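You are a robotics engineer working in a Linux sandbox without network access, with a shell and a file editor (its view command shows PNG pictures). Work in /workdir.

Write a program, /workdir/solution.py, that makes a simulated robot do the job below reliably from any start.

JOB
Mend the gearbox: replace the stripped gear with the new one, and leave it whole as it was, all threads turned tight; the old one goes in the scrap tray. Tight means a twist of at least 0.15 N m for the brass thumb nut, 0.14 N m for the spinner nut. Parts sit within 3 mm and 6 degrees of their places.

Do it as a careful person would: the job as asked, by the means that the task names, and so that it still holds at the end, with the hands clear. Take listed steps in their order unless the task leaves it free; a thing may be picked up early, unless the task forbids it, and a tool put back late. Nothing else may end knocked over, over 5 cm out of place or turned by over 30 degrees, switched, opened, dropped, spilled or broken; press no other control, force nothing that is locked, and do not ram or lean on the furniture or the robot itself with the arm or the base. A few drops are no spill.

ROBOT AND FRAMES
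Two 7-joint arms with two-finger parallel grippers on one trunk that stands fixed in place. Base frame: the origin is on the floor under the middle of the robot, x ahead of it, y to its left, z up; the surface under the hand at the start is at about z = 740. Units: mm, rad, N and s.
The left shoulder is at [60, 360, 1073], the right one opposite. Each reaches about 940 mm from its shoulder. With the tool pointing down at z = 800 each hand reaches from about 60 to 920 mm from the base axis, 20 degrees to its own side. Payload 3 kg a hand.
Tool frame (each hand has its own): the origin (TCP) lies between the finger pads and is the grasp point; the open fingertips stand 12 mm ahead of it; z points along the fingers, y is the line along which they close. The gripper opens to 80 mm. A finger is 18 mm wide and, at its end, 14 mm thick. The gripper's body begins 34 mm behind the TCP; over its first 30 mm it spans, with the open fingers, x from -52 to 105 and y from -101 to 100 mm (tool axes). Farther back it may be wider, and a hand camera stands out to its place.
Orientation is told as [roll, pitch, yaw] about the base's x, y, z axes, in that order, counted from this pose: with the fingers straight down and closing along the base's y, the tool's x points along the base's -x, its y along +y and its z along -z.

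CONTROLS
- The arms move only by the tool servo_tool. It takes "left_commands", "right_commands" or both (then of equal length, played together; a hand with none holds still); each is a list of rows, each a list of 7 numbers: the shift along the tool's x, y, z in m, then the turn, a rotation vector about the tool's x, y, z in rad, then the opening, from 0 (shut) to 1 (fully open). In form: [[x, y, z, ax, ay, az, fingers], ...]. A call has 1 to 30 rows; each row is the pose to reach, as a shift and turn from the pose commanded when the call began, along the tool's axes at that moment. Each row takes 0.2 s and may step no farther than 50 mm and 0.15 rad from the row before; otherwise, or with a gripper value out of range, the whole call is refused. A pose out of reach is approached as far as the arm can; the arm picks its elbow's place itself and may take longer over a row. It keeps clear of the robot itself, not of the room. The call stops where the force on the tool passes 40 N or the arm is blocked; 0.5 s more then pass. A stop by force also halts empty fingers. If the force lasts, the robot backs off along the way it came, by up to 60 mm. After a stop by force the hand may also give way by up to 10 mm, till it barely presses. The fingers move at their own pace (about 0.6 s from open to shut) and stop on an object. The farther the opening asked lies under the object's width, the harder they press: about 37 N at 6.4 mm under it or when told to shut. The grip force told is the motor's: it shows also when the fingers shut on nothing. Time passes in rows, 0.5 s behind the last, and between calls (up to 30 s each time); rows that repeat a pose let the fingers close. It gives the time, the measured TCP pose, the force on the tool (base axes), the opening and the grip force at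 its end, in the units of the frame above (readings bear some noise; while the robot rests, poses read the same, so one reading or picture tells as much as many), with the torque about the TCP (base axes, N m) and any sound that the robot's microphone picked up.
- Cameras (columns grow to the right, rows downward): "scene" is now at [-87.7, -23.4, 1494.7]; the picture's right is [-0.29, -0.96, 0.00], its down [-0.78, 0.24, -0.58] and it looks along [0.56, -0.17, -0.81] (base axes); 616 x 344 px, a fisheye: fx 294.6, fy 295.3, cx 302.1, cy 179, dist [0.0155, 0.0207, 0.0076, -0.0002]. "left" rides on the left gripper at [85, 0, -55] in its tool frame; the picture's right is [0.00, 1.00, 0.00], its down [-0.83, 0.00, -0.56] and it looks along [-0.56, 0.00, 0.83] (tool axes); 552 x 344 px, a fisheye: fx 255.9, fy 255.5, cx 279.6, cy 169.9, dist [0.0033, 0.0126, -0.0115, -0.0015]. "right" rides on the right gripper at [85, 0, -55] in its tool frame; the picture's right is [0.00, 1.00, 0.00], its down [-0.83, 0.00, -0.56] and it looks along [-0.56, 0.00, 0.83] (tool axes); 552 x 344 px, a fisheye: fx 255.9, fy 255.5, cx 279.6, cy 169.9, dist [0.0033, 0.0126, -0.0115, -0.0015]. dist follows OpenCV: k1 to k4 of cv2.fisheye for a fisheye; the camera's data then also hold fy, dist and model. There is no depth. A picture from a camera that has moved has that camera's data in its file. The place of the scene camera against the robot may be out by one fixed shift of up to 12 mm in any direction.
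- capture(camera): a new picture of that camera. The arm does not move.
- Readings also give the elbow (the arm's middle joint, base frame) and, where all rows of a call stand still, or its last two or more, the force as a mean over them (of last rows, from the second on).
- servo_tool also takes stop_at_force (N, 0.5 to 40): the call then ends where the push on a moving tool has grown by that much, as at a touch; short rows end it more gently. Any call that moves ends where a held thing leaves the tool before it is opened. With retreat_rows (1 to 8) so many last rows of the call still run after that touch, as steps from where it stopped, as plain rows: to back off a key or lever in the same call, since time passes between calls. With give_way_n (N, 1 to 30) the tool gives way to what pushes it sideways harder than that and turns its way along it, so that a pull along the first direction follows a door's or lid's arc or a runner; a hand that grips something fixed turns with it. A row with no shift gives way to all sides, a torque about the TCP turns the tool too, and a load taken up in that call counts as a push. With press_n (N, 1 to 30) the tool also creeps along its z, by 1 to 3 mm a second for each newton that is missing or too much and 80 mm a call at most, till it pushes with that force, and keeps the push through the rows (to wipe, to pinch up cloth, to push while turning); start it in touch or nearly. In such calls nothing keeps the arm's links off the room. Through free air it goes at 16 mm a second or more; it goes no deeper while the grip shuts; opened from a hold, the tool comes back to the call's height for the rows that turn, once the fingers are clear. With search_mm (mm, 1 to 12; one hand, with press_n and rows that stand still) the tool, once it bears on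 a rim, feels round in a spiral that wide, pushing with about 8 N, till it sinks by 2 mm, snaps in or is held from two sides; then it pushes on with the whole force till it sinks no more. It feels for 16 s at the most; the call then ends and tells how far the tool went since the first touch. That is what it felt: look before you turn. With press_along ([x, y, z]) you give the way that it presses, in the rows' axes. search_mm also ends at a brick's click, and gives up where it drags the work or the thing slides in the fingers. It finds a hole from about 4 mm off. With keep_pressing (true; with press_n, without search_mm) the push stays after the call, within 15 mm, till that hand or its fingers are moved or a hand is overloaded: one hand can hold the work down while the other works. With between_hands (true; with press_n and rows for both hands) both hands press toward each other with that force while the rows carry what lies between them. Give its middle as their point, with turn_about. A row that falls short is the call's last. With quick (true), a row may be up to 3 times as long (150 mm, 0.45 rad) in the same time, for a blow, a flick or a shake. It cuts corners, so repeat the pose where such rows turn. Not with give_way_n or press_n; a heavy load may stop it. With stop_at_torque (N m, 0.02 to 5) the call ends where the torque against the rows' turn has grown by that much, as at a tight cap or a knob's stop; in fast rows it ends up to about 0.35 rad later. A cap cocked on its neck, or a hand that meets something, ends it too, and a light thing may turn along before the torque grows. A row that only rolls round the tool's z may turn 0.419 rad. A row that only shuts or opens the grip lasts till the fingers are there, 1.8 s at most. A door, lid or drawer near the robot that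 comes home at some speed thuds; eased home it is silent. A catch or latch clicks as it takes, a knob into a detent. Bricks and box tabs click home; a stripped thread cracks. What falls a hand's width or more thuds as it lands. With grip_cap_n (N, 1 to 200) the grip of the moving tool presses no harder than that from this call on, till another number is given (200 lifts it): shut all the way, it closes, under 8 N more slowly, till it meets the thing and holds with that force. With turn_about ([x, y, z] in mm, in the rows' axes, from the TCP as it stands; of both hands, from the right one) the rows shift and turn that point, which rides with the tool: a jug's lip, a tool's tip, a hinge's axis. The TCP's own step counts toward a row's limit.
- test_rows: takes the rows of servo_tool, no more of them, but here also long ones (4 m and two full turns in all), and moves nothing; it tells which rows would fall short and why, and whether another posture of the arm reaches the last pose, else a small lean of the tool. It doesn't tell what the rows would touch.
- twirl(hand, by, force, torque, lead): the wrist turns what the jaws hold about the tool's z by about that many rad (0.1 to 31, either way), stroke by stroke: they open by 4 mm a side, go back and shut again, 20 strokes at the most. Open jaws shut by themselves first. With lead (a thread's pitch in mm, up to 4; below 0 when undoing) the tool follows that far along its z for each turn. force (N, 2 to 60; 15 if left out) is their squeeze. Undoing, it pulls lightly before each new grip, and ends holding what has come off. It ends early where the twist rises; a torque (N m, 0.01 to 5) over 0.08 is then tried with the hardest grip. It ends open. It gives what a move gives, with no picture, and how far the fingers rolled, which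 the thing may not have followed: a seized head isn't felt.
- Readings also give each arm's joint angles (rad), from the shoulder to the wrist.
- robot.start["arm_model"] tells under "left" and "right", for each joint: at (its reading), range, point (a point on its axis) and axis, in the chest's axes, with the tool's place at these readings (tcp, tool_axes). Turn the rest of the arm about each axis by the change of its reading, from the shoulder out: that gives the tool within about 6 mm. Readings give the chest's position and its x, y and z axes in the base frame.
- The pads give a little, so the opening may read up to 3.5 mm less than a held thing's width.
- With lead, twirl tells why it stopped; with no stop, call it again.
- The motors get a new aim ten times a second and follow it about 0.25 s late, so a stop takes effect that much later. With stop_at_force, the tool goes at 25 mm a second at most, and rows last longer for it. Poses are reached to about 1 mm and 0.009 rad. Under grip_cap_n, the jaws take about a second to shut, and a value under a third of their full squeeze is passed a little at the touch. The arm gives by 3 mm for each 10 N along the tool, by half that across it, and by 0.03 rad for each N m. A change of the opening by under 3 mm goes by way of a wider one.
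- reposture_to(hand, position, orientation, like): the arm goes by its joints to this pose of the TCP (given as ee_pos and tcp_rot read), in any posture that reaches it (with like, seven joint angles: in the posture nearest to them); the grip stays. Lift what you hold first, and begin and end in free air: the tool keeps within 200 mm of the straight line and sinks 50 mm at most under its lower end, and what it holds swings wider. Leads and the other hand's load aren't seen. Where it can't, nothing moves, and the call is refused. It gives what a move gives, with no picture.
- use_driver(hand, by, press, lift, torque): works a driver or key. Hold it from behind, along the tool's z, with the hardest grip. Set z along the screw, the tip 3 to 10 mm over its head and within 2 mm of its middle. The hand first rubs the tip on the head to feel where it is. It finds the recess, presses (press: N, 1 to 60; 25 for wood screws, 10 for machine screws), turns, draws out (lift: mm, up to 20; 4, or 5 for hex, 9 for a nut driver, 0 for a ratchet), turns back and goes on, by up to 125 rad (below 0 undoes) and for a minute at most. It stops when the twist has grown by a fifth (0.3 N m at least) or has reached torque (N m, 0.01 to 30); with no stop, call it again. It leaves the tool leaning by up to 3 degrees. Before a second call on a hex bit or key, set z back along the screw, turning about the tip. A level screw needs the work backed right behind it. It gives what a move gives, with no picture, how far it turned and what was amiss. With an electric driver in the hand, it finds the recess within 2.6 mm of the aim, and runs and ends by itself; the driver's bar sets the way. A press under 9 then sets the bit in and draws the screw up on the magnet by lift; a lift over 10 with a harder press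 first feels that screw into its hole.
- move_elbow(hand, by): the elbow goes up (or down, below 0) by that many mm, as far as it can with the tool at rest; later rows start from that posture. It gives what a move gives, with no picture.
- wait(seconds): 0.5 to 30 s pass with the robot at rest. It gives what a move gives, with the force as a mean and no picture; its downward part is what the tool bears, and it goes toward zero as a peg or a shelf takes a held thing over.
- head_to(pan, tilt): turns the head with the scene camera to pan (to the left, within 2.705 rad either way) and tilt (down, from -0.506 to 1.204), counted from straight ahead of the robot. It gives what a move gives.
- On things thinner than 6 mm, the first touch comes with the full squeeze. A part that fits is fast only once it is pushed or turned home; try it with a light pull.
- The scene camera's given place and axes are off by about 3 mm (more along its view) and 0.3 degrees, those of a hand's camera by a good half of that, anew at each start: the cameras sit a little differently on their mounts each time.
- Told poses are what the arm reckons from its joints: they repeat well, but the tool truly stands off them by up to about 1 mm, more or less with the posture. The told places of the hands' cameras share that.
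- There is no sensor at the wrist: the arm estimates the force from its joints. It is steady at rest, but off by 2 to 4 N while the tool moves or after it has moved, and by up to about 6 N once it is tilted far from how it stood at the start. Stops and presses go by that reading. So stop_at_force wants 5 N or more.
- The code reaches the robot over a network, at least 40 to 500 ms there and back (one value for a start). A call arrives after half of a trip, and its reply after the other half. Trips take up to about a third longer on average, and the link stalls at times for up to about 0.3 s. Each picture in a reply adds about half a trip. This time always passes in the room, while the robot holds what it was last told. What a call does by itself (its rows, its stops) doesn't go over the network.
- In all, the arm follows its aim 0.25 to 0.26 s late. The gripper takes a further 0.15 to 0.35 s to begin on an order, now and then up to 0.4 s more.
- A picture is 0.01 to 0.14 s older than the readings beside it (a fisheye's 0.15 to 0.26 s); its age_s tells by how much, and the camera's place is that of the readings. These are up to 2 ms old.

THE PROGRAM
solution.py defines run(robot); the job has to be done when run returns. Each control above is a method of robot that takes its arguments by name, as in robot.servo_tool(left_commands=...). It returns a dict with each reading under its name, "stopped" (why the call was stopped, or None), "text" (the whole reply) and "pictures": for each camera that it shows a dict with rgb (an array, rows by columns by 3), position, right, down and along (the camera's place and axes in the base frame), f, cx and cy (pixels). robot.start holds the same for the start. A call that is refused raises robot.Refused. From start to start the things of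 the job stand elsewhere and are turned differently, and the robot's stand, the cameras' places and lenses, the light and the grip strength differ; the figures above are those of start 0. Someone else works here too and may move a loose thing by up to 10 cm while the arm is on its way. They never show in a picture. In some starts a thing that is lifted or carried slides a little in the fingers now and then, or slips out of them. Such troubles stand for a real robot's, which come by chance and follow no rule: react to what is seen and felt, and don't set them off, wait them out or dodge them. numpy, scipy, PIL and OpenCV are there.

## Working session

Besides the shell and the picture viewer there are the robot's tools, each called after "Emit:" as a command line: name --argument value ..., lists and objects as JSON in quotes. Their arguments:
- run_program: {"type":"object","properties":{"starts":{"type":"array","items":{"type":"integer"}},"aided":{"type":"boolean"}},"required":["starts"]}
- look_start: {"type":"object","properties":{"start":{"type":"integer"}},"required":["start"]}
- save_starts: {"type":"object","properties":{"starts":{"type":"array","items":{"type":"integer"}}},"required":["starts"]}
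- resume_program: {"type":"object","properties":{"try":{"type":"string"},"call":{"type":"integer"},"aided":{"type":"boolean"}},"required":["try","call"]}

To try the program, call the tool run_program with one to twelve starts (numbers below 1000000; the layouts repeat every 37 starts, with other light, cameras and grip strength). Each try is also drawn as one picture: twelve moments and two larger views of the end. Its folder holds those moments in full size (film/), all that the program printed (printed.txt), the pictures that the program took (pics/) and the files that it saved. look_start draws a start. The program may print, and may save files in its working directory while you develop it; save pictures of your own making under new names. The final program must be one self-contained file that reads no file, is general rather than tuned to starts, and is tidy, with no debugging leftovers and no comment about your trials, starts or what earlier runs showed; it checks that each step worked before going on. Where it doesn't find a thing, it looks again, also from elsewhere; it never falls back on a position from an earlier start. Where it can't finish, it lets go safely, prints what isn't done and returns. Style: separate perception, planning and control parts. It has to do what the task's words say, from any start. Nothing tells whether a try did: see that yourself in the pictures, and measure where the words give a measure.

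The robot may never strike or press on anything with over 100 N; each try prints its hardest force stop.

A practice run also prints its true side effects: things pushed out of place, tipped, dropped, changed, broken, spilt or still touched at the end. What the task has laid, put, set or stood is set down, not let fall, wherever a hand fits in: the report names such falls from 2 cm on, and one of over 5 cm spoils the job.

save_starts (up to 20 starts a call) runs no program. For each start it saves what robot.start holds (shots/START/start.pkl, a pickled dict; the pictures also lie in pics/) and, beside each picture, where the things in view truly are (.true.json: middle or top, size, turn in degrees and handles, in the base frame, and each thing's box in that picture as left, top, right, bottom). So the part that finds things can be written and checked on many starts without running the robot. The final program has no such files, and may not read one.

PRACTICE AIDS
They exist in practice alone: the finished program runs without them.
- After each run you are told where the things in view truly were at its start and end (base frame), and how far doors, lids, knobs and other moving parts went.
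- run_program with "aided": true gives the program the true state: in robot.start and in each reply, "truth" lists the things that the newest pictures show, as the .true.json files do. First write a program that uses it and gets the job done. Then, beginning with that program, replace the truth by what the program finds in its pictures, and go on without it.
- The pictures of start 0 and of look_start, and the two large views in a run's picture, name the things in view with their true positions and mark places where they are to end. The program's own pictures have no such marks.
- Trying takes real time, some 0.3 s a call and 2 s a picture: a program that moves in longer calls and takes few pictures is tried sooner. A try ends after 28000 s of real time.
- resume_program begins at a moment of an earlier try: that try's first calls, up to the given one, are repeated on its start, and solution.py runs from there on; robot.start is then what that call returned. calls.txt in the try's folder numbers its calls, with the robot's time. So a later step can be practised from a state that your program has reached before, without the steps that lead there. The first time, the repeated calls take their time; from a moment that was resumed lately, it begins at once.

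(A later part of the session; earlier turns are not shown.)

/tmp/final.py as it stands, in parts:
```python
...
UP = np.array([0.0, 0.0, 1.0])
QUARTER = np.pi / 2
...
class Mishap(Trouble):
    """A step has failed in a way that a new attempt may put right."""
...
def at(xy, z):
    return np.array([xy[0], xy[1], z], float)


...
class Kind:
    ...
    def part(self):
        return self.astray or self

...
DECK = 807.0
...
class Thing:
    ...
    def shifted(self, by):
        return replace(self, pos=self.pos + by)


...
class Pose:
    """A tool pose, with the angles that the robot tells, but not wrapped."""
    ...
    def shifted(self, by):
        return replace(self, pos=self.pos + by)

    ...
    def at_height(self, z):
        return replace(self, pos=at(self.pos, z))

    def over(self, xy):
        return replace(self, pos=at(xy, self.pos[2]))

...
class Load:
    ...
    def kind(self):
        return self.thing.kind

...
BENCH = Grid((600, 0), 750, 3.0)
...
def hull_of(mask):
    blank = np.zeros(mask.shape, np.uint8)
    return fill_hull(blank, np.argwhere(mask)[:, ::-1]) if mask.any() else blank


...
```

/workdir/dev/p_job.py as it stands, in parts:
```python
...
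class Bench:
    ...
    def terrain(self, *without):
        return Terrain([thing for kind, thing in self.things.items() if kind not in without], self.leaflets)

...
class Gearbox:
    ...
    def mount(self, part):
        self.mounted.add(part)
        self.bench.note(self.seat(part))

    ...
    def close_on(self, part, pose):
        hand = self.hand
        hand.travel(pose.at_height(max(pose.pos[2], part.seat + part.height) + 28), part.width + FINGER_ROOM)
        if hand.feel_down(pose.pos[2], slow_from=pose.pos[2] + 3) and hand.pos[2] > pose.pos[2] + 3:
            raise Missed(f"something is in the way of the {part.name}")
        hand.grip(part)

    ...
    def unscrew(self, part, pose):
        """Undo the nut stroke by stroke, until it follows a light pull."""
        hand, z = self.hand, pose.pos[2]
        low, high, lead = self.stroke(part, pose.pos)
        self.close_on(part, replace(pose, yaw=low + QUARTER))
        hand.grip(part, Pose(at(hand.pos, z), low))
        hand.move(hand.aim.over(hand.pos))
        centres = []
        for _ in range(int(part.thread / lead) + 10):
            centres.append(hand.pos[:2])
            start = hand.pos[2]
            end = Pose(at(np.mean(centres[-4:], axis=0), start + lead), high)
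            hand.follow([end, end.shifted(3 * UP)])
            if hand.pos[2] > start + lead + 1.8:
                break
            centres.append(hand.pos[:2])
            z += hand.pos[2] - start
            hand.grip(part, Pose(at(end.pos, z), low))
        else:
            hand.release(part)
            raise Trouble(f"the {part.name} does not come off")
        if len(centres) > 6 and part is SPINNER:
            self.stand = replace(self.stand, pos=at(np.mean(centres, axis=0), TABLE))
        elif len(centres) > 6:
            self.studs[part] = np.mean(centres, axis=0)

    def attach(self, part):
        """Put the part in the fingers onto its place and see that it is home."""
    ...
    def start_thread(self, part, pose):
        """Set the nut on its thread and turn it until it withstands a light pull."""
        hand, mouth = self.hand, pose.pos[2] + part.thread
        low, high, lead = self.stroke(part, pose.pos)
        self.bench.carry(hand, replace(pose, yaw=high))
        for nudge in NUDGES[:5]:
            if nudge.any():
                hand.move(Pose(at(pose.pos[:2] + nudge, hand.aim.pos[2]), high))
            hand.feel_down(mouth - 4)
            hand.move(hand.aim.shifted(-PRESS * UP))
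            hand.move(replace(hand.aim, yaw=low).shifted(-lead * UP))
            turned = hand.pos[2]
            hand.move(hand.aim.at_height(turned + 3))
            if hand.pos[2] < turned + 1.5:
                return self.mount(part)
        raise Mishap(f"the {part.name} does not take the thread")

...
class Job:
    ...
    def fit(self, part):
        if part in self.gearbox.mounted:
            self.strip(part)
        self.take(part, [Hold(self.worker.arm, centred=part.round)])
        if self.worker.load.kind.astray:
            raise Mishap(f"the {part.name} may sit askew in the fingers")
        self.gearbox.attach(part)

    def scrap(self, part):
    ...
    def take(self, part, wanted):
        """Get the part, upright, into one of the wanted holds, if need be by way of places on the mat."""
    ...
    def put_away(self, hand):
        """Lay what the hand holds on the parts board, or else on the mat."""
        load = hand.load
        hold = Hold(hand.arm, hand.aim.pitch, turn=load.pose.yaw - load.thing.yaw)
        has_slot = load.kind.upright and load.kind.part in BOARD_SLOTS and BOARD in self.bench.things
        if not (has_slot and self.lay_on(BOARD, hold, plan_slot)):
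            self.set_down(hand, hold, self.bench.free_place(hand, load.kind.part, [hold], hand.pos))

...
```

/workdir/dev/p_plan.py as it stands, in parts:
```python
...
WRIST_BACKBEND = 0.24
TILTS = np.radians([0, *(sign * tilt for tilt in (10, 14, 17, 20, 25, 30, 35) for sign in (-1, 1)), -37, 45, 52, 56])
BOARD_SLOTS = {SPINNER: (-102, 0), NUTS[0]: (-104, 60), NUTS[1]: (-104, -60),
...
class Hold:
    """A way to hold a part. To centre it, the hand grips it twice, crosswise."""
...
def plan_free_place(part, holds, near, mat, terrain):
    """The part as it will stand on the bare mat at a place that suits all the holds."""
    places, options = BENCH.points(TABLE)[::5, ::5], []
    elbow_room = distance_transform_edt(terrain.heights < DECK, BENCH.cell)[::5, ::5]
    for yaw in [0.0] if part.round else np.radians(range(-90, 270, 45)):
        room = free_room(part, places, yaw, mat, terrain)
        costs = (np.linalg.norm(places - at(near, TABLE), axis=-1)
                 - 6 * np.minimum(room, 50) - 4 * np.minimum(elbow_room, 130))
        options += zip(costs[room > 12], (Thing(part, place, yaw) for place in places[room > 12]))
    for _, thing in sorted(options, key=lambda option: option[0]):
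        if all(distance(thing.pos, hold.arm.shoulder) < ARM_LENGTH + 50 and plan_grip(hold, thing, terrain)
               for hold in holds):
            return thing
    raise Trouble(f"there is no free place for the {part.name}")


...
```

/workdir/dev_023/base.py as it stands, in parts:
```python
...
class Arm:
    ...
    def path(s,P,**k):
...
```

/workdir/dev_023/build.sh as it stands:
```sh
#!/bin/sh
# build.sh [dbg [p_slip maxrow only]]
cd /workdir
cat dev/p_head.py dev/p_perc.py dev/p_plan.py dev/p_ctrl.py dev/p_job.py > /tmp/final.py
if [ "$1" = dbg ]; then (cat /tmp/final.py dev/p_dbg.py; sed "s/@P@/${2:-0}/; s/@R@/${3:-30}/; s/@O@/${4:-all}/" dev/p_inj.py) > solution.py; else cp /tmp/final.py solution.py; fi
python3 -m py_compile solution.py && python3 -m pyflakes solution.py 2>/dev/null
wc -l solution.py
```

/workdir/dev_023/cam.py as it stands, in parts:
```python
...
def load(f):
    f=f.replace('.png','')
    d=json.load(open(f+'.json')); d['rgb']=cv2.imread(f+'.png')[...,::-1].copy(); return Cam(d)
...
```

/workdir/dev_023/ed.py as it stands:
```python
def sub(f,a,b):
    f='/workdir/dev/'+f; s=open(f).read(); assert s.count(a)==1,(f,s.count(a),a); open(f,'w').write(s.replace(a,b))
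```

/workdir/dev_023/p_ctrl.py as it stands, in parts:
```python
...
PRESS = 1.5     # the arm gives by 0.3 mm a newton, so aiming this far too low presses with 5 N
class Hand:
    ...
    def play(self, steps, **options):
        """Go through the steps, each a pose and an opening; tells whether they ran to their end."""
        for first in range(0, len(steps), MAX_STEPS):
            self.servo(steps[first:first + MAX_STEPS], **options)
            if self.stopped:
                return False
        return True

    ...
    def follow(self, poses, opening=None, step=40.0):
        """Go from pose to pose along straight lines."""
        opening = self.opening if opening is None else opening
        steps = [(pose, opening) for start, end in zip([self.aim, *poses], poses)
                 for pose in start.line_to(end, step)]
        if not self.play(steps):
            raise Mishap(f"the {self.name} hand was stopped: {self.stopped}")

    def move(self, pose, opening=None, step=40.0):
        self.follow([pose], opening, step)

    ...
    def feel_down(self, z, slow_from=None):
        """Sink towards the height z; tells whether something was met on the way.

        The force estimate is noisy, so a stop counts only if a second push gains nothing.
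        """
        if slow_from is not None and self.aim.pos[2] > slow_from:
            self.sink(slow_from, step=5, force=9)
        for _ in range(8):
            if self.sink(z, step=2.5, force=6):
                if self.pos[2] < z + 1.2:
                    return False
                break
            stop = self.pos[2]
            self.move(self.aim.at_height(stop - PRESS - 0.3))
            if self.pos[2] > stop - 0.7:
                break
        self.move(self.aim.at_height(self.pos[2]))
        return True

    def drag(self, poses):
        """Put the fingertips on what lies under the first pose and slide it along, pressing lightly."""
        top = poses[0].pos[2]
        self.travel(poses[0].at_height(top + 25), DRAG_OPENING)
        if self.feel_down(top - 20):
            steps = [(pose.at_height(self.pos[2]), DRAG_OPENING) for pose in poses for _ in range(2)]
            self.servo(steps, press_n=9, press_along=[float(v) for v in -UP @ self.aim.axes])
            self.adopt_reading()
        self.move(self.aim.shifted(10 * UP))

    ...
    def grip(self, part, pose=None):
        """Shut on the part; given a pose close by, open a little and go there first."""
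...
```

```bash
cd /workdir && cp -r dev dev_026 && python3 - <<'E'
import sys
sys.path.insert(0,'/workdir/dev')
from ed import sub
sub('p_job.py', '''        self.take(part, [Hold(self.worker.arm, centred=part.round)])
        if self.worker.load.kind.astray:
            raise Mishap(f"the {part.name} may sit askew in the fingers")
        self.gearbox.attach(part)
''', '''        wanted = [Hold(self.worker.arm, centred=part.round)]
        self.take(part, wanted)
        if self.worker.load.kind.astray:        # it may sit askew in the fingers
            self.put_away(self.worker)
            self.take(part, wanted)
        self.gearbox.attach(part)
''')
sub('p_job.py', '''        hand, z = self.hand, pose.pos[2]
        low, high, lead = self.stroke(part, pose.pos)
        self.close_on(part, replace(pose, yaw=low + QUARTER))
        hand.grip(part, Pose(at(hand.pos, z), low))
        hand.move(hand.aim.over(hand.pos))
        centres = []
        for _ in range(int(part.thread / lead) + 10):
            centres.append(hand.pos[:2])
            start = hand.pos[2]
            end = Pose(at(np.mean(centres[-4:], axis=0), start + lead), high)
            hand.follow([end, end.shifted(3 * UP)])
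            if hand.pos[2] > start + lead + 1.8:
                break
            centres.append(hand.pos[:2])
            z += hand.pos[2] - start
            hand.grip(part, Pose(at(end.pos, z), low))
''', '''        hand, home, centres = self.hand, pose.pos[2], []
        low, high, lead = self.stroke(part, pose.pos)
        self.close_on(part, replace(pose, yaw=low + QUARTER))
        hand.grip(part, Pose(at(hand.pos, home), low))
        hand.move(hand.aim.over(hand.pos))
        for stroke in range(1, int(part.thread / lead) + 10):
            centres.append(hand.pos[:2])
            hand.move(Pose(at(np.mean(centres[-4:], axis=0), hand.pos[2] + lead), high))
            if hand.pulls_free():
                break
            centres.append(hand.pos[:2])
            hand.grip(part, Pose(at(hand.aim.pos, home + min(stroke * lead, part.thread)), low))
''')
sub('p_job.py', '''            turned = hand.pos[2]
            hand.move(hand.aim.at_height(turned + 3))
            if hand.pos[2] < turned + 1.5:
                return self.mount(part)
''', '''            if not hand.pulls_free():
                return self.mount(part)
''')
sub('p_ctrl.py', '''    def drag(self, poses):
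''', '''    def pulls_free(self):
        """Whether what the fingers are shut on follows a light pull."""
        start = self.pos[2]
        self.move(self.aim.at_height(start + 3))
        return self.pos[2] > start + 1.5

    def drag(self, poses):
''')
sub('p_ctrl.py', '''            self.move(self.aim.at_height(stop - PRESS - 0.3))
            if self.pos[2] > stop - 0.7:
                break
        self.move(self.aim.at_height(self.pos[2]))
        return True
''', '''            self.play([(self.aim.at_height(stop - PRESS - 0.3), self.opening)])
            if self.stopped or self.pos[2] > stop - 0.7:
                break
        self.play([(self.aim.at_height(self.pos[2]), self.opening)])
        return True
''')
sub('p_plan.py', '''for sign in (-1, 1)), -37, 45, 52, 56])''', '''for sign in (-1, 1)), 45, 52, 56])''')
sub('p_plan.py', '''    elbow_room = distance_transform_edt(terrain.heights < DECK, BENCH.cell)[::5, ::5]
''', '''    elbow_room = distance_transform_edt(hull_of(mat) & (terrain.heights < DECK), BENCH.cell)[::5, ::5]
''')
E
sh dev/build.sh dbg 0.6 26 thumb,spinner,gear; cat dev/ev.sh; cat dev/strokes.py; cat dev/short.py
```

```text
1939 solution.py
#!/bin/sh
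# ev.sh run t0 t1
python3 /workdir/dev/short.py /workdir/runs/$1/log.txt ${2:-0} ${3:-99999} 'INJECT|EXAMINE|GETAT|DRAG' | sed -E 's/np\.float64//g; s/array//g; s/thumb nut/nut/; s/\.0,/,/g; s/\.0\]/]/g; s/.yaw., /y/; s/, .tilt., / t/; s/(\.[0-9])[0-9]+/\1/g' | cut -c1-150
import re,glob,sys,numpy as np
for d in sys.argv[1:]:
    try: L=open(d+'/log.txt').read().split('\n')
    except Exception: continue
    seqs=[];cur=[];prev=None
    for l in L:
        m=re.match(r'\s*([\d.]+) #\d+ (\S+) l \[([^\]]*)\] \[([^\]]*)\]',l)
        if not m: continue
        z=float(m[3].split()[2]); yaw=float(m[4].split(',')[2])
        if m[2].startswith('unscrew') and prev and abs((yaw-prev[1]+np.pi)%(2*np.pi)-np.pi)>1: cur.append(round(z-prev[0],1))
        elif 'unscrew' not in m[2] and cur: seqs.append(cur); cur=[]
        prev=(z,yaw)
    print(d.split('/')[-1],' | '.join('%d: %.1f..%.1f %.1f'%(len(s),min(s[:-1] or [0]),max(s[:-1] or [0]),s[-1]) for s in seqs))
import sys,re
# short.py log from to : compact view of a log
f=sys.argv[1]; a=float(sys.argv[2]); b=float(sys.argv[3]); pat=sys.argv[4] if len(sys.argv)>4 else ''
for l in open(f):
    try: t=float(l.split()[0])
    except Exception: print(l.rstrip()[:200]); continue
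    if a<=t<=b and re.search(pat,l):
        l=re.sub(r' +',' ',l.strip()); l=re.sub(r'\[(-?0\.\d+), (-?0\.\d+), (-?\d\.\d+)\] F',r'y\3 F',l); l=re.sub(r' Tz \S+','',l); l=re.sub(r'j3 \S+ j7 \S+','',l); l=re.sub(r"\{'stopped': 'stopped in row \d+ \(\w+ hand\): (.{0,30}).*",r'STOP \1',l)
        l=re.sub(r'(\.\d\d)\d+',r'\1',l); l=l.replace('<<module>','').replace('<mend','')
        print(l[:200])
```

Emit:
run_program --starts '[96,94,88,112,114,116,118,120,123,126,129,135]' --aided true

```text
start 96: the program ran to its end; ended at 1153 s after 554 calls; force stops 0; side effects: dv gear on the floor; picture: runs/029_start96/film.png
truly, at the start (base frame, mm): new gear middle [639.0, 167.0, 763.0], turned -61.0 degrees; gear guard middle [750.0, 250.0, 826.0], turned -90.0 degrees; slow flyer propeller middle [750.0, 250.0, 859.0], turned -90.0 degrees; brass thumb nut middle [750.0, 306.0, 837.0], turned -90.0 degrees; brass thumb nut middle [750.0, 194.0, 837.0], turned -90.0 degrees; spinner nut middle [750.0, 250.0, 880.0], turned -90.0 degrees; stripped gear middle [750.0, 250.0, 831.0], turned -90.0 degrees; scrap tray top [810.0, -5.0, 744.0], turned -90.0 degrees; quad propeller middle [656.0, -310.0, 763.0], turned -90.0 degrees; quad propeller middle [712.0, -310.0, 763.0], turned -90.0 degrees; quad propeller middle [768.0, -310.0, 763.0], turned -90.0 degrees; propeller board middle [740.0, -310.0, 752.0], turned -90.0 degrees; scrap tray middle [810.0, -5.0, 754.0], turned -90.0 degrees; quad propeller middle [824.0, -310.0, 763.0], turned -90.0 degrees; drive parts board middle [730.0, 515.0, 752.0], turned -90.0 degrees
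truly, at the end (base frame, mm): gear guard middle [747.0, 535.0, 761.0], turned -90.0 degrees; slow flyer propeller middle [691.0, 515.0, 754.0], turned -91.0 degrees; brass thumb nut middle [626.0, 575.0, 756.0], turned 26.0 degrees; brass thumb nut middle [626.0, 455.0, 756.0], turned 39.0 degrees; spinner nut middle [628.0, 515.0, 765.0], turned 2.0 degrees; stripped gear middle [796.0, -10.0, 767.0], turned -107.0 degrees; scrap tray top [810.0, -5.0, 744.0], turned -90.0 degrees; quad propeller middle [656.0, -310.0, 763.0], turned -90.0 degrees
the new gear has left the fingers; trying again
the fingers did not close on the new gear; trying again
the new gear has left the fingers; trying again
the fingers did not close on the new gear; trying again
the fingers did not close on the new gear; trying again
the fingers did not close on the new gear; trying again
the fingers did not close on the new gear; trying again
the fingers did not close on the new gear; trying again
the fingers did not close on the new gear; trying again
the fingers did not close on the new gear; trying again
the fingers did not close on the new gear; trying again
the fingers did not close on the new gear; trying again
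the fingers did not close on the new gear; trying again
the fingers did not close on the new gear; trying again
Stopped: the new gear gave trouble 14 times.
Not done: fit the new gear; fit the guard; fit the first thumb nut; fit the second thumb nut; fit the propeller; fit the spinner nut; see that the stripped gear is still in the tray.

start 94: the program ran to its end; ended at 1521 s after 681 calls; force stops 0; side effects: none; picture: runs/029_start94/film.png
truly, at the start (base frame, mm): new gear middle [617.0, -59.0, 763.0], turned 23.0 degrees; gear guard middle [750.0, 200.0, 826.0], turned -90.0 degrees; slow flyer propeller middle [750.0, 200.0, 859.0], turned -90.0 degrees; brass thumb nut middle [750.0, 256.0, 837.0], turned -90.0 degrees; brass thumb nut middle [750.0, 144.0, 837.0], turned -90.0 degrees; spinner nut middle [750.0, 200.0, 880.0], turned -90.0 degrees; stripped gear middle [750.0, 200.0, 831.0], turned -90.0 degrees; scrap tray top [810.0, -55.0, 744.0], turned -90.0 degrees; drive parts board middle [730.0, 465.0, 752.0], turned -90.0 degrees
truly, at the end (base frame, mm): new gear middle [750.0, 200.0, 831.0], turned 141.0 degrees; gear guard middle [783.0, 485.0, 753.0], turned -90.0 degrees; slow flyer propeller middle [687.0, 464.0, 754.0], turned -91.0 degrees; brass thumb nut middle [623.0, 525.0, 756.0], turned 99.0 degrees; brass thumb nut middle [623.0, 405.0, 756.0], turned 93.0 degrees; spinner nut middle [627.0, 464.0, 765.0], turned 2.0 degrees; stripped gear middle [841.0, -9.0, 761.0], turned -68.0 degrees; scrap tray top [810.0, -55.0, 744.0], turned -90.0 degrees; quad propeller middle [656.0, -360.0, 763.0], turned -90.0 degrees
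the first thumb nut has left the fingers; trying again
the second thumb nut has left the fingers; trying again
the second thumb nut has left the fingers; trying again
the second thumb nut has left the fingers; trying again
the stripped gear has left the fingers; trying again
the stripped gear has left the fingers; trying again
the fingers did not close on the stripped gear; trying again
the stripped gear has left the fingers; trying again
the stripped gear has left the fingers; trying again
the fingers did not close on the guard; trying again
the fingers did not close on the guard; trying again
the left hand was stopped: it fell short; trying again
the left hand was stopped: it fell short; trying again
the left hand was stopped: it fell short; trying again
the left hand was stopped: it fell short; trying again
the left hand was stopped: it fell short; trying again
the left hand was stopped: it fell short; trying again
the left hand was stopped: it fell short; trying again
the left hand was stopped: it fell short; trying again
the left hand was stopped: it fell short; trying again
the left hand was stopped: it fell short; trying again
the left hand was stopped: it fell short; trying again
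the left hand was stopped: it fell short; trying again
Stopped: the guard gave trouble 14 times.
Not done: fit the guard; fit the first thumb nut; fit the second thumb nut; fit the propeller; fit the spinner nut; see that the stripped gear is still in the tray.

start 88: the program ran to its end; ended at 1999 s after 923 calls; force stops 0; side effects: none; picture: runs/029_start88/film.png
truly, at the start (base frame, mm): new gear middle [651.0, -54.0, 763.0], turned 32.0 degrees; gear guard middle [750.0, 150.0, 826.0], turned -90.0 degrees; slow flyer propeller middle [750.0, 150.0, 859.0], turned -90.0 degrees; brass thumb nut middle [750.0, 206.0, 837.0], turned -90.0 degrees; brass thumb nut middle [750.0, 94.0, 837.0], turned -90.0 degrees; spinner nut middle [750.0, 150.0, 880.0], turned -90.0 degrees; stripped gear middle [750.0, 150.0, 831.0], turned -90.0 degrees; scrap tray top [810.0, -105.0, 744.0], turned -90.0 degrees; drive parts board middle [730.0, 415.0, 752.0], turned -90.0 degrees; scrap tray middle [810.0, -105.0, 754.0], turned -90.0 degrees; quad propeller middle [656.0, -410.0, 763.0], turned -90.0 degrees
truly, at the end (base frame, mm): new gear middle [750.0, 149.0, 831.0], turned 98.0 degrees; gear guard middle [750.0, 149.0, 826.0], turned -90.0 degrees; slow flyer propeller middle [750.0, 150.0, 859.0], turned -91.0 degrees; brass thumb nut middle [750.0, 206.0, 837.0], turned 160.0 degrees; brass thumb nut middle [750.0, 94.0, 837.0], turned 170.0 degrees; spinner nut middle [750.0, 150.0, 881.0], turned -177.0 degrees; stripped gear middle [810.0, -105.0, 767.0], turned -117.0 degrees; scrap tray top [810.0, -105.0, 744.0], turned -90.0 degrees; quad propeller middle [656.0, -410.0, 763.0], turned -90.0 degrees; quad propeller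 middle [712.0, -410.0, 763.0], turned -90.0 degrees
the spinner nut has left the fingers; trying again
the first thumb nut has left the fingers; trying again
the stripped gear has left the fingers; trying again
the fingers did not close on the stripped gear; trying again
the new gear has left the fingers; trying again
the fingers did not close on the new gear; trying again
the new gear has left the fingers; trying again
the new gear has left the fingers; trying again
the new gear has left the fingers; trying again
the fingers did not close on the new gear; trying again
the new gear has left the fingers; trying again
the new gear has left the fingers; trying again
the fingers did not close on the new gear; trying again
the first thumb nut has left the fingers; trying again
the fingers did not close on the first thumb nut; trying again
the second thumb nut has left the fingers; trying again
the fingers did not close on the second thumb nut; trying again
the second thumb nut has left the fingers; trying again
the fingers did not close on the second thumb nut; trying again
the spinner nut has left the fingers; trying again
the fingers did not close on the spinner nut; trying again
the spinner nut has left the fingers; trying again
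the fingers did not close on the spinner nut; trying again
The gearbox is mended and the stripped gear is in the scrap tray.

start 112: the program ran to its end; ended at 1501 s after 667 calls; force stops 0; side effects: none; picture: runs/029_start112/film.png
truly, at the start (base frame, mm): new gear middle [672.0, 103.0, 763.0], turned -45.0 degrees; gear guard middle [750.0, 250.0, 826.0], turned -90.0 degrees; slow flyer propeller middle [750.0, 250.0, 859.0], turned -90.0 degrees; brass thumb nut middle [750.0, 306.0, 837.0], turned -90.0 degrees; brass thumb nut middle [750.0, 194.0, 837.0], turned -90.0 degrees; spinner nut middle [750.0, 250.0, 880.0], turned -90.0 degrees; stripped gear middle [750.0, 250.0, 831.0], turned -90.0 degrees; scrap tray top [810.0, -5.0, 744.0], turned -90.0 degrees
truly, at the end (base frame, mm): new gear middle [750.0, 249.0, 831.0], turned 106.0 degrees; gear guard middle [750.0, 249.0, 826.0], turned -90.0 degrees; slow flyer propeller middle [750.0, 249.0, 859.0], turned -91.0 degrees; brass thumb nut middle [750.0, 306.0, 837.0], turned -66.0 degrees; brass thumb nut middle [750.0, 194.0, 837.0], turned -63.0 degrees; spinner nut middle [750.0, 250.0, 881.0], turned -174.0 degrees; stripped gear middle [796.0, -5.0, 767.0], turned -107.0 degrees; scrap tray top [810.0, -5.0, 744.0], turned -90.0 degrees; quad propeller middle [656.0, -310.0, 763.0], turned -90.0 degrees
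the spinner nut has left the fingers; trying again
the fingers did not close on the spinner nut; trying again
the first thumb nut has left the fingers; trying again
the fingers did not close on the first thumb nut; trying again
the second thumb nut has left the fingers; trying again
the fingers did not close on the second thumb nut; trying again
the second thumb nut has left the fingers; trying again
the fingers did not close on the second thumb nut; trying again
the spinner nut has left the fingers; trying again
the spinner nut has left the fingers; trying again
the fingers did not close on the spinner nut; trying again
The gearbox is mended and the stripped gear is in the scrap tray.

start 114: the program ran to its end; ended at 1924 s after 982 calls; force stops 0; side effects: none; picture: runs/029_start114/film.png
truly, at the start (base frame, mm): new gear middle [647.0, 177.0, 763.0], turned -72.0 degrees; gear guard middle [750.0, 100.0, 826.0], turned -90.0 degrees; slow flyer propeller middle [750.0, 100.0, 859.0], turned -90.0 degrees; brass thumb nut middle [750.0, 156.0, 837.0], turned -90.0 degrees; brass thumb nut middle [750.0, 44.0, 837.0], turned -90.0 degrees; spinner nut middle [750.0, 100.0, 880.0], turned -90.0 degrees; stripped gear middle [750.0, 100.0, 831.0], turned -90.0 degrees; scrap tray top [810.0, -155.0, 744.0], turned -90.0 degrees
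truly, at the end (base frame, mm): new gear middle [750.0, 100.0, 831.0], turned 72.0 degrees; gear guard middle [750.0, 100.0, 826.0], turned -90.0 degrees; slow flyer propeller middle [750.0, 100.0, 859.0], turned -90.0 degrees; brass thumb nut middle [750.0, 156.0, 837.0], turned -11.0 degrees; brass thumb nut middle [750.0, 44.0, 837.0], turned -172.0 degrees; spinner nut middle [750.0, 100.0, 881.0], turned -22.0 degrees; stripped gear middle [813.0, -151.0, 767.0], turned -109.0 degrees; scrap tray top [810.0, -155.0, 744.0], turned -90.0 degrees; quad propeller middle [656.0, -460.0, 763.0], turned -90.0 degrees; quad propeller middle [712.0, -460.0, 763.0], turned -90.0 degrees
the spinner nut has left the fingers; trying again
the fingers did not close on the spinner nut; trying again
the stripped gear has left the fingers; trying again
the fingers did not close on the stripped gear; trying again
the new gear has left the fingers; trying again
the fingers did not close on the new gear; trying again
the new gear has left the fingers; trying again
the new gear has left the fingers; trying again
the first thumb nut has left the fingers; trying again
the first thumb nut has left the fingers; trying again
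the fingers did not close on the first thumb nut; trying again
the first thumb nut has left the fingers; trying again
the fingers did not close on the first thumb nut; trying again
the second thumb nut has left the fingers; trying again
the fingers did not close on the second thumb nut; trying again
the spinner nut has left the fingers; trying again
the fingers did not close on the spinner nut; trying again
the spinner nut has left the fingers; trying again
the fingers did not close on the spinner nut; trying again
The gearbox is mended and the stripped gear is in the scrap tray.

start 116: the program ran to its end; ended at 1192 s after 559 calls; force stops 0; side effects: none; picture: runs/029_start116/film.png
truly, at the start (base frame, mm): new gear middle [618.0, 12.0, 763.0], turned -116.0 degrees; gear guard middle [750.0, 100.0, 826.0], turned -90.0 degrees; slow flyer propeller middle [750.0, 100.0, 859.0], turned -90.0 degrees; brass thumb nut middle [750.0, 156.0, 837.0], turned -90.0 degrees; brass thumb nut middle [750.0, 44.0, 837.0], turned -90.0 degrees; spinner nut middle [750.0, 100.0, 880.0], turned -90.0 degrees; stripped gear middle [750.0, 100.0, 831.0], turned -90.0 degrees; scrap tray top [810.0, -155.0, 744.0], turned -90.0 degrees; drive parts board middle [730.0, 365.0, 752.0], turned -90.0 degrees; scrap tray middle [810.0, -155.0, 754.0], turned -90.0 degrees; quad propeller middle [656.0, -460.0, 763.0], turned -90.0 degrees
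truly, at the end (base frame, mm): new gear middle [750.0, 100.0, 831.0], turned -6.0 degrees; gear guard middle [750.0, 100.0, 826.0], turned -90.0 degrees; slow flyer propeller middle [682.0, 364.0, 754.0], turned -91.0 degrees; brass thumb nut middle [722.0, 143.0, 755.0], turned 136.0 degrees; brass thumb nut middle [617.0, 306.0, 756.0], turned 44.0 degrees; spinner nut middle [620.0, 366.0, 765.0], turned 57.0 degrees; stripped gear middle [814.0, -155.0, 767.0], turned -142.0 degrees; scrap tray top [810.0, -155.0, 744.0], turned -90.0 degrees; quad propeller middle [656.0, -460.0, 763.0], turned -90.0 degrees; quad propeller middle [712.0, -460.0, 763.0], turned -90.0 degrees
the spinner nut has left the fingers; trying again
the fingers did not close on the spinner nut; trying again
the second thumb nut has left the fingers; trying again
the fingers did not close on the second thumb nut; trying again
the stripped gear has left the fingers; trying again
the new gear has left the fingers; trying again
the fingers did not close on the new gear; trying again
the fingers did not close on the first thumb nut; trying again
the first thumb nut has left the fingers; trying again
the fingers did not close on the first thumb nut; trying again
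the first thumb nut has left the fingers; trying again
the fingers did not close on the first thumb nut; trying again
Stopped: the first thumb nut is nowhere to be seen.
Not done: fit the first thumb nut; fit the second thumb nut; fit the propeller; fit the spinner nut; see that the stripped gear is still in the tray.

start 118: the program ran to its end; ended at 936 s after 434 calls; force stops 1, the hardest at 50 N; side effects: dv nut0 on the floor; picture: runs/029_start118/film.png
truly, at the start (base frame, mm): new gear middle [626.0, 93.0, 763.0], turned 25.0 degrees; gear guard middle [750.0, 150.0, 826.0], turned -90.0 degrees; slow flyer propeller middle [750.0, 150.0, 859.0], turned -90.0 degrees; brass thumb nut middle [750.0, 206.0, 837.0], turned -90.0 degrees; brass thumb nut middle [750.0, 94.0, 837.0], turned -90.0 degrees; spinner nut middle [750.0, 150.0, 880.0], turned -90.0 degrees; stripped gear middle [750.0, 150.0, 831.0], turned -90.0 degrees; scrap tray top [810.0, -105.0, 744.0], turned -90.0 degrees; quad propeller middle [656.0, -410.0, 763.0], turned -90.0 degrees; drive parts board middle [730.0, 415.0, 752.0], turned -90.0 degrees
truly, at the end (base frame, mm): new gear middle [751.0, 150.0, 831.0], turned 63.0 degrees; gear guard middle [750.0, 150.0, 826.0], turned -90.0 degrees; slow flyer propeller middle [688.0, 414.0, 754.0], turned -90.0 degrees; brass thumb nut middle [623.0, 355.0, 756.0], turned -34.0 degrees; spinner nut middle [626.0, 413.0, 765.0], turned 7.0 degrees; stripped gear middle [811.0, -104.0, 767.0], turned -71.0 degrees; scrap tray top [810.0, -105.0, 744.0], turned -90.0 degrees; quad propeller middle [656.0, -410.0, 763.0], turned -90.0 degrees; quad propeller middle [712.0, -410.0, 763.0], turned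 -90.0 degrees
the first thumb nut has left the fingers; trying again
the first thumb nut is nowhere to be seen; leaving it until the gearbox is bare
the second thumb nut has left the fingers; trying again
the stripped gear has left the fingers; trying again
the stripped gear has left the fingers; trying again
the stripped gear has left the fingers; trying again
Stopped: the first thumb nut is nowhere to be seen.
Not done: fit the first thumb nut; fit the second thumb nut; fit the propeller; fit the spinner nut; see that the stripped gear is still in the tray.

start 120: the program ran to its end; ended at 1283 s after 520 calls; force stops 0; side effects: none; picture: runs/029_start120/film.png
truly, at the start (base frame, mm): new gear middle [638.0, 216.0, 763.0], turned 152.0 degrees; gear guard middle [750.0, 100.0, 826.0], turned -90.0 degrees; slow flyer propeller middle [750.0, 100.0, 859.0], turned -90.0 degrees; brass thumb nut middle [750.0, 156.0, 837.0], turned -90.0 degrees; brass thumb nut middle [750.0, 44.0, 837.0], turned -90.0 degrees; spinner nut middle [750.0, 100.0, 880.0], turned -90.0 degrees; stripped gear middle [750.0, 100.0, 831.0], turned -90.0 degrees; scrap tray top [746.0, -102.0, 744.0], turned -166.0 degrees; drive parts board middle [730.0, 365.0, 752.0], turned -90.0 degrees; scrap tray middle [746.0, -102.0, 754.0], turned -166.0 degrees
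truly, at the end (base frame, mm): new gear middle [750.0, 99.0, 831.0], turned -43.0 degrees; gear guard middle [750.0, 99.0, 826.0], turned -90.0 degrees; slow flyer propeller middle [750.0, 99.0, 859.0], turned -90.0 degrees; brass thumb nut middle [750.0, 156.0, 837.0], turned -163.0 degrees; brass thumb nut middle [750.0, 44.0, 837.0], turned 122.0 degrees; spinner nut middle [750.0, 100.0, 881.0], turned 161.0 degrees; stripped gear middle [747.0, -103.0, 767.0], turned -94.0 degrees; scrap tray top [746.0, -102.0, 744.0], turned -166.0 degrees; quad propeller middle [656.0, -460.0, 763.0], turned -90.0 degrees; quad propeller middle [712.0, -460.0, 763.0], turned -90.0 degrees
the stripped gear has left the fingers; trying again
the fingers did not close on the stripped gear; trying again
the new gear has left the fingers; trying again
the new gear has left the fingers; trying again
the new gear has left the fingers; trying again
the fingers did not close on the new gear; trying again
The gearbox is mended and the stripped gear is in the scrap tray.

start 123: the program ran to its end; ended at 1564 s after 697 calls; force stops 0; side effects: none; picture: runs/029_start123/film.png
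truly, at the start (base frame, mm): new gear middle [683.0, -158.0, 763.0], turned -82.0 degrees; gear guard middle [800.0, 100.0, 826.0], turned -90.0 degrees; slow flyer propeller middle [800.0, 100.0, 859.0], turned -90.0 degrees; brass thumb nut middle [800.0, 156.0, 837.0], turned -90.0 degrees; brass thumb nut middle [800.0, 44.0, 837.0], turned -90.0 degrees; spinner nut middle [800.0, 100.0, 880.0], turned -90.0 degrees; stripped gear middle [800.0, 100.0, 831.0], turned -90.0 degrees; scrap tray top [860.0, -155.0, 744.0], turned -90.0 degrees
truly, at the end (base frame, mm): new gear middle [800.0, 100.0, 831.0], turned -176.0 degrees; gear guard middle [800.0, 100.0, 826.0], turned -90.0 degrees; slow flyer propeller middle [800.0, 100.0, 859.0], turned -91.0 degrees; brass thumb nut middle [800.0, 156.0, 837.0], turned -158.0 degrees; brass thumb nut middle [800.0, 44.0, 837.0], turned 135.0 degrees; spinner nut middle [800.0, 100.0, 881.0], turned -50.0 degrees; stripped gear middle [862.0, -156.0, 767.0], turned -114.0 degrees; scrap tray top [860.0, -155.0, 744.0], turned -90.0 degrees; quad propeller middle [706.0, -460.0, 763.0], turned -90.0 degrees
the spinner nut has left the fingers; trying again
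the second thumb nut has left the fingers; trying again
the stripped gear has left the fingers; trying again
the fingers did not close on the stripped gear; trying again
the new gear has left the fingers; trying again
the fingers did not close on the new gear; trying again
the new gear has left the fingers; trying again
the fingers did not close on the spinner nut; trying again
The gearbox is mended and the stripped gear is in the scrap tray.

start 126: the program ran to its end; ended at 1474 s after 629 calls; force stops 0; side effects: none; picture: runs/029_start126/film.png
truly, at the start (base frame, mm): new gear middle [657.0, -4.0, 763.0], turned 90.0 degrees; gear guard middle [750.0, 250.0, 826.0], turned -90.0 degrees; slow flyer propeller middle [750.0, 250.0, 859.0], turned -90.0 degrees; brass thumb nut middle [750.0, 306.0, 837.0], turned -90.0 degrees; brass thumb nut middle [750.0, 194.0, 837.0], turned -90.0 degrees; spinner nut middle [750.0, 250.0, 880.0], turned -90.0 degrees; stripped gear middle [750.0, 250.0, 831.0], turned -90.0 degrees; scrap tray top [810.0, -5.0, 744.0], turned -90.0 degrees; quad propeller middle [656.0, -310.0, 763.0], turned -90.0 degrees; quad propeller middle [712.0, -310.0, 763.0], turned -90.0 degrees; quad propeller middle [768.0, -310.0, 763.0], turned -90.0 degrees; propeller board middle [740.0, -310.0, 752.0], turned -90.0 degrees; scrap tray middle [810.0, -5.0, 754.0], turned -90.0 degrees
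truly, at the end (base frame, mm): new gear middle [750.0, 250.0, 831.0], turned -160.0 degrees; gear guard middle [750.0, 249.0, 826.0], turned -90.0 degrees; slow flyer propeller middle [750.0, 249.0, 859.0], turned -94.0 degrees; brass thumb nut middle [750.0, 306.0, 837.0], turned -146.0 degrees; brass thumb nut middle [750.0, 194.0, 837.0], turned 23.0 degrees; spinner nut middle [750.0, 250.0, 880.0], turned 152.0 degrees; stripped gear middle [800.0, -9.0, 767.0], turned -107.0 degrees; scrap tray top [810.0, -5.0, 744.0], turned -90.0 degrees; quad propeller middle [656.0, -310.0, 763.0], turned -90.0 degrees
the stripped gear has left the fingers; trying again
the first thumb nut has left the fingers; trying again
the second thumb nut has left the fingers; trying again
the fingers did not close on the second thumb nut; trying again
the second thumb nut has left the fingers; trying again
the fingers did not close on the second thumb nut; trying again
the second thumb nut has left the fingers; trying again
the fingers did not close on the second thumb nut; trying again
The gearbox is mended and the stripped gear is in the scrap tray.

start 129: the program ran to its end; ended at 1031 s after 459 calls; force stops 0; side effects: dv nut0 on the floor; picture: runs/029_start129/film.png
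truly, at the start (base frame, mm): new gear middle [603.0, 35.0, 763.0], turned -39.0 degrees; gear guard middle [750.0, 150.0, 826.0], turned -90.0 degrees; slow flyer propeller middle [750.0, 150.0, 859.0], turned -90.0 degrees; brass thumb nut middle [750.0, 206.0, 837.0], turned -90.0 degrees; brass thumb nut middle [750.0, 94.0, 837.0], turned -90.0 degrees; spinner nut middle [750.0, 150.0, 880.0], turned -90.0 degrees; stripped gear middle [750.0, 150.0, 831.0], turned -90.0 degrees; scrap tray top [743.0, -49.0, 744.0], turned -90.0 degrees; scrap tray middle [743.0, -49.0, 754.0], turned -90.0 degrees; quad propeller middle [656.0, -410.0, 763.0], turned -90.0 degrees; quad propeller middle [712.0, -410.0, 763.0], turned -90.0 degrees
truly, at the end (base frame, mm): new gear middle [750.0, 150.0, 831.0], turned 64.0 degrees; gear guard middle [750.0, 150.0, 826.0], turned -90.0 degrees; slow flyer propeller middle [687.0, 414.0, 754.0], turned -90.0 degrees; brass thumb nut middle [623.0, 354.0, 756.0], turned -36.0 degrees; spinner nut middle [625.0, 414.0, 765.0], turned 6.0 degrees; stripped gear middle [744.0, -50.0, 767.0], turned -102.0 degrees; scrap tray top [743.0, -49.0, 744.0], turned -90.0 degrees; quad propeller middle [656.0, -410.0, 763.0], turned -90.0 degrees; quad propeller middle [712.0, -410.0, 763.0], turned -90.0 degrees
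the first thumb nut has left the fingers; trying again
the fingers did not close on the first thumb nut; trying again
the first thumb nut is nowhere to be seen; leaving it until the gearbox is bare
the stripped gear has left the fingers; trying again
the stripped gear has left the fingers; trying again
the fingers did not close on the stripped gear; trying again
the stripped gear has left the fingers; trying again
the fingers did not close on the stripped gear; trying again
Stopped: the first thumb nut is nowhere to be seen.
Not done: fit the first thumb nut; fit the second thumb nut; fit the propeller; fit the spinner nut; see that the stripped gear is still in the tray.

start 135: the program ran to its end; ended at 1660 s after 860 calls; force stops 0; side effects: none; picture: runs/029_start135/film.png
truly, at the start (base frame, mm): new gear middle [671.0, 82.0, 763.0], turned -145.0 degrees; gear guard middle [750.0, 200.0, 826.0], turned -90.0 degrees; slow flyer propeller middle [750.0, 200.0, 859.0], turned -90.0 degrees; brass thumb nut middle [750.0, 256.0, 837.0], turned -90.0 degrees; brass thumb nut middle [750.0, 144.0, 837.0], turned -90.0 degrees; spinner nut middle [750.0, 200.0, 880.0], turned -90.0 degrees; stripped gear middle [750.0, 200.0, 831.0], turned -90.0 degrees; scrap tray top [810.0, -55.0, 744.0], turned -90.0 degrees
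truly, at the end (base frame, mm): new gear middle [750.0, 200.0, 831.0], turned 30.0 degrees; gear guard middle [750.0, 199.0, 826.0], turned -90.0 degrees; slow flyer propeller middle [750.0, 200.0, 859.0], turned -91.0 degrees; brass thumb nut middle [750.0, 256.0, 837.0], turned -144.0 degrees; brass thumb nut middle [750.0, 144.0, 837.0], turned 90.0 degrees; spinner nut middle [750.0, 200.0, 881.0], turned 168.0 degrees; stripped gear middle [797.0, -83.0, 767.0], turned -117.0 degrees; scrap tray top [810.0, -55.0, 744.0], turned -90.0 degrees; quad propeller middle [656.0, -360.0, 763.0], turned -90.0 degrees
the spinner nut has left the fingers; trying again
the second thumb nut has left the fingers; trying again
the fingers did not close on the second thumb nut; trying again
the second thumb nut has left the fingers; trying again
the new gear has left the fingers; trying again
the new gear has left the fingers; trying again
the new gear has left the fingers; trying again
the fingers did not close on the new gear; trying again
the guard does not go over the shaft; trying again
the second thumb nut has left the fingers; trying again
the fingers did not close on the second thumb nut; trying again
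The gearbox is mended and the stripped gear is in the scrap tray.
```

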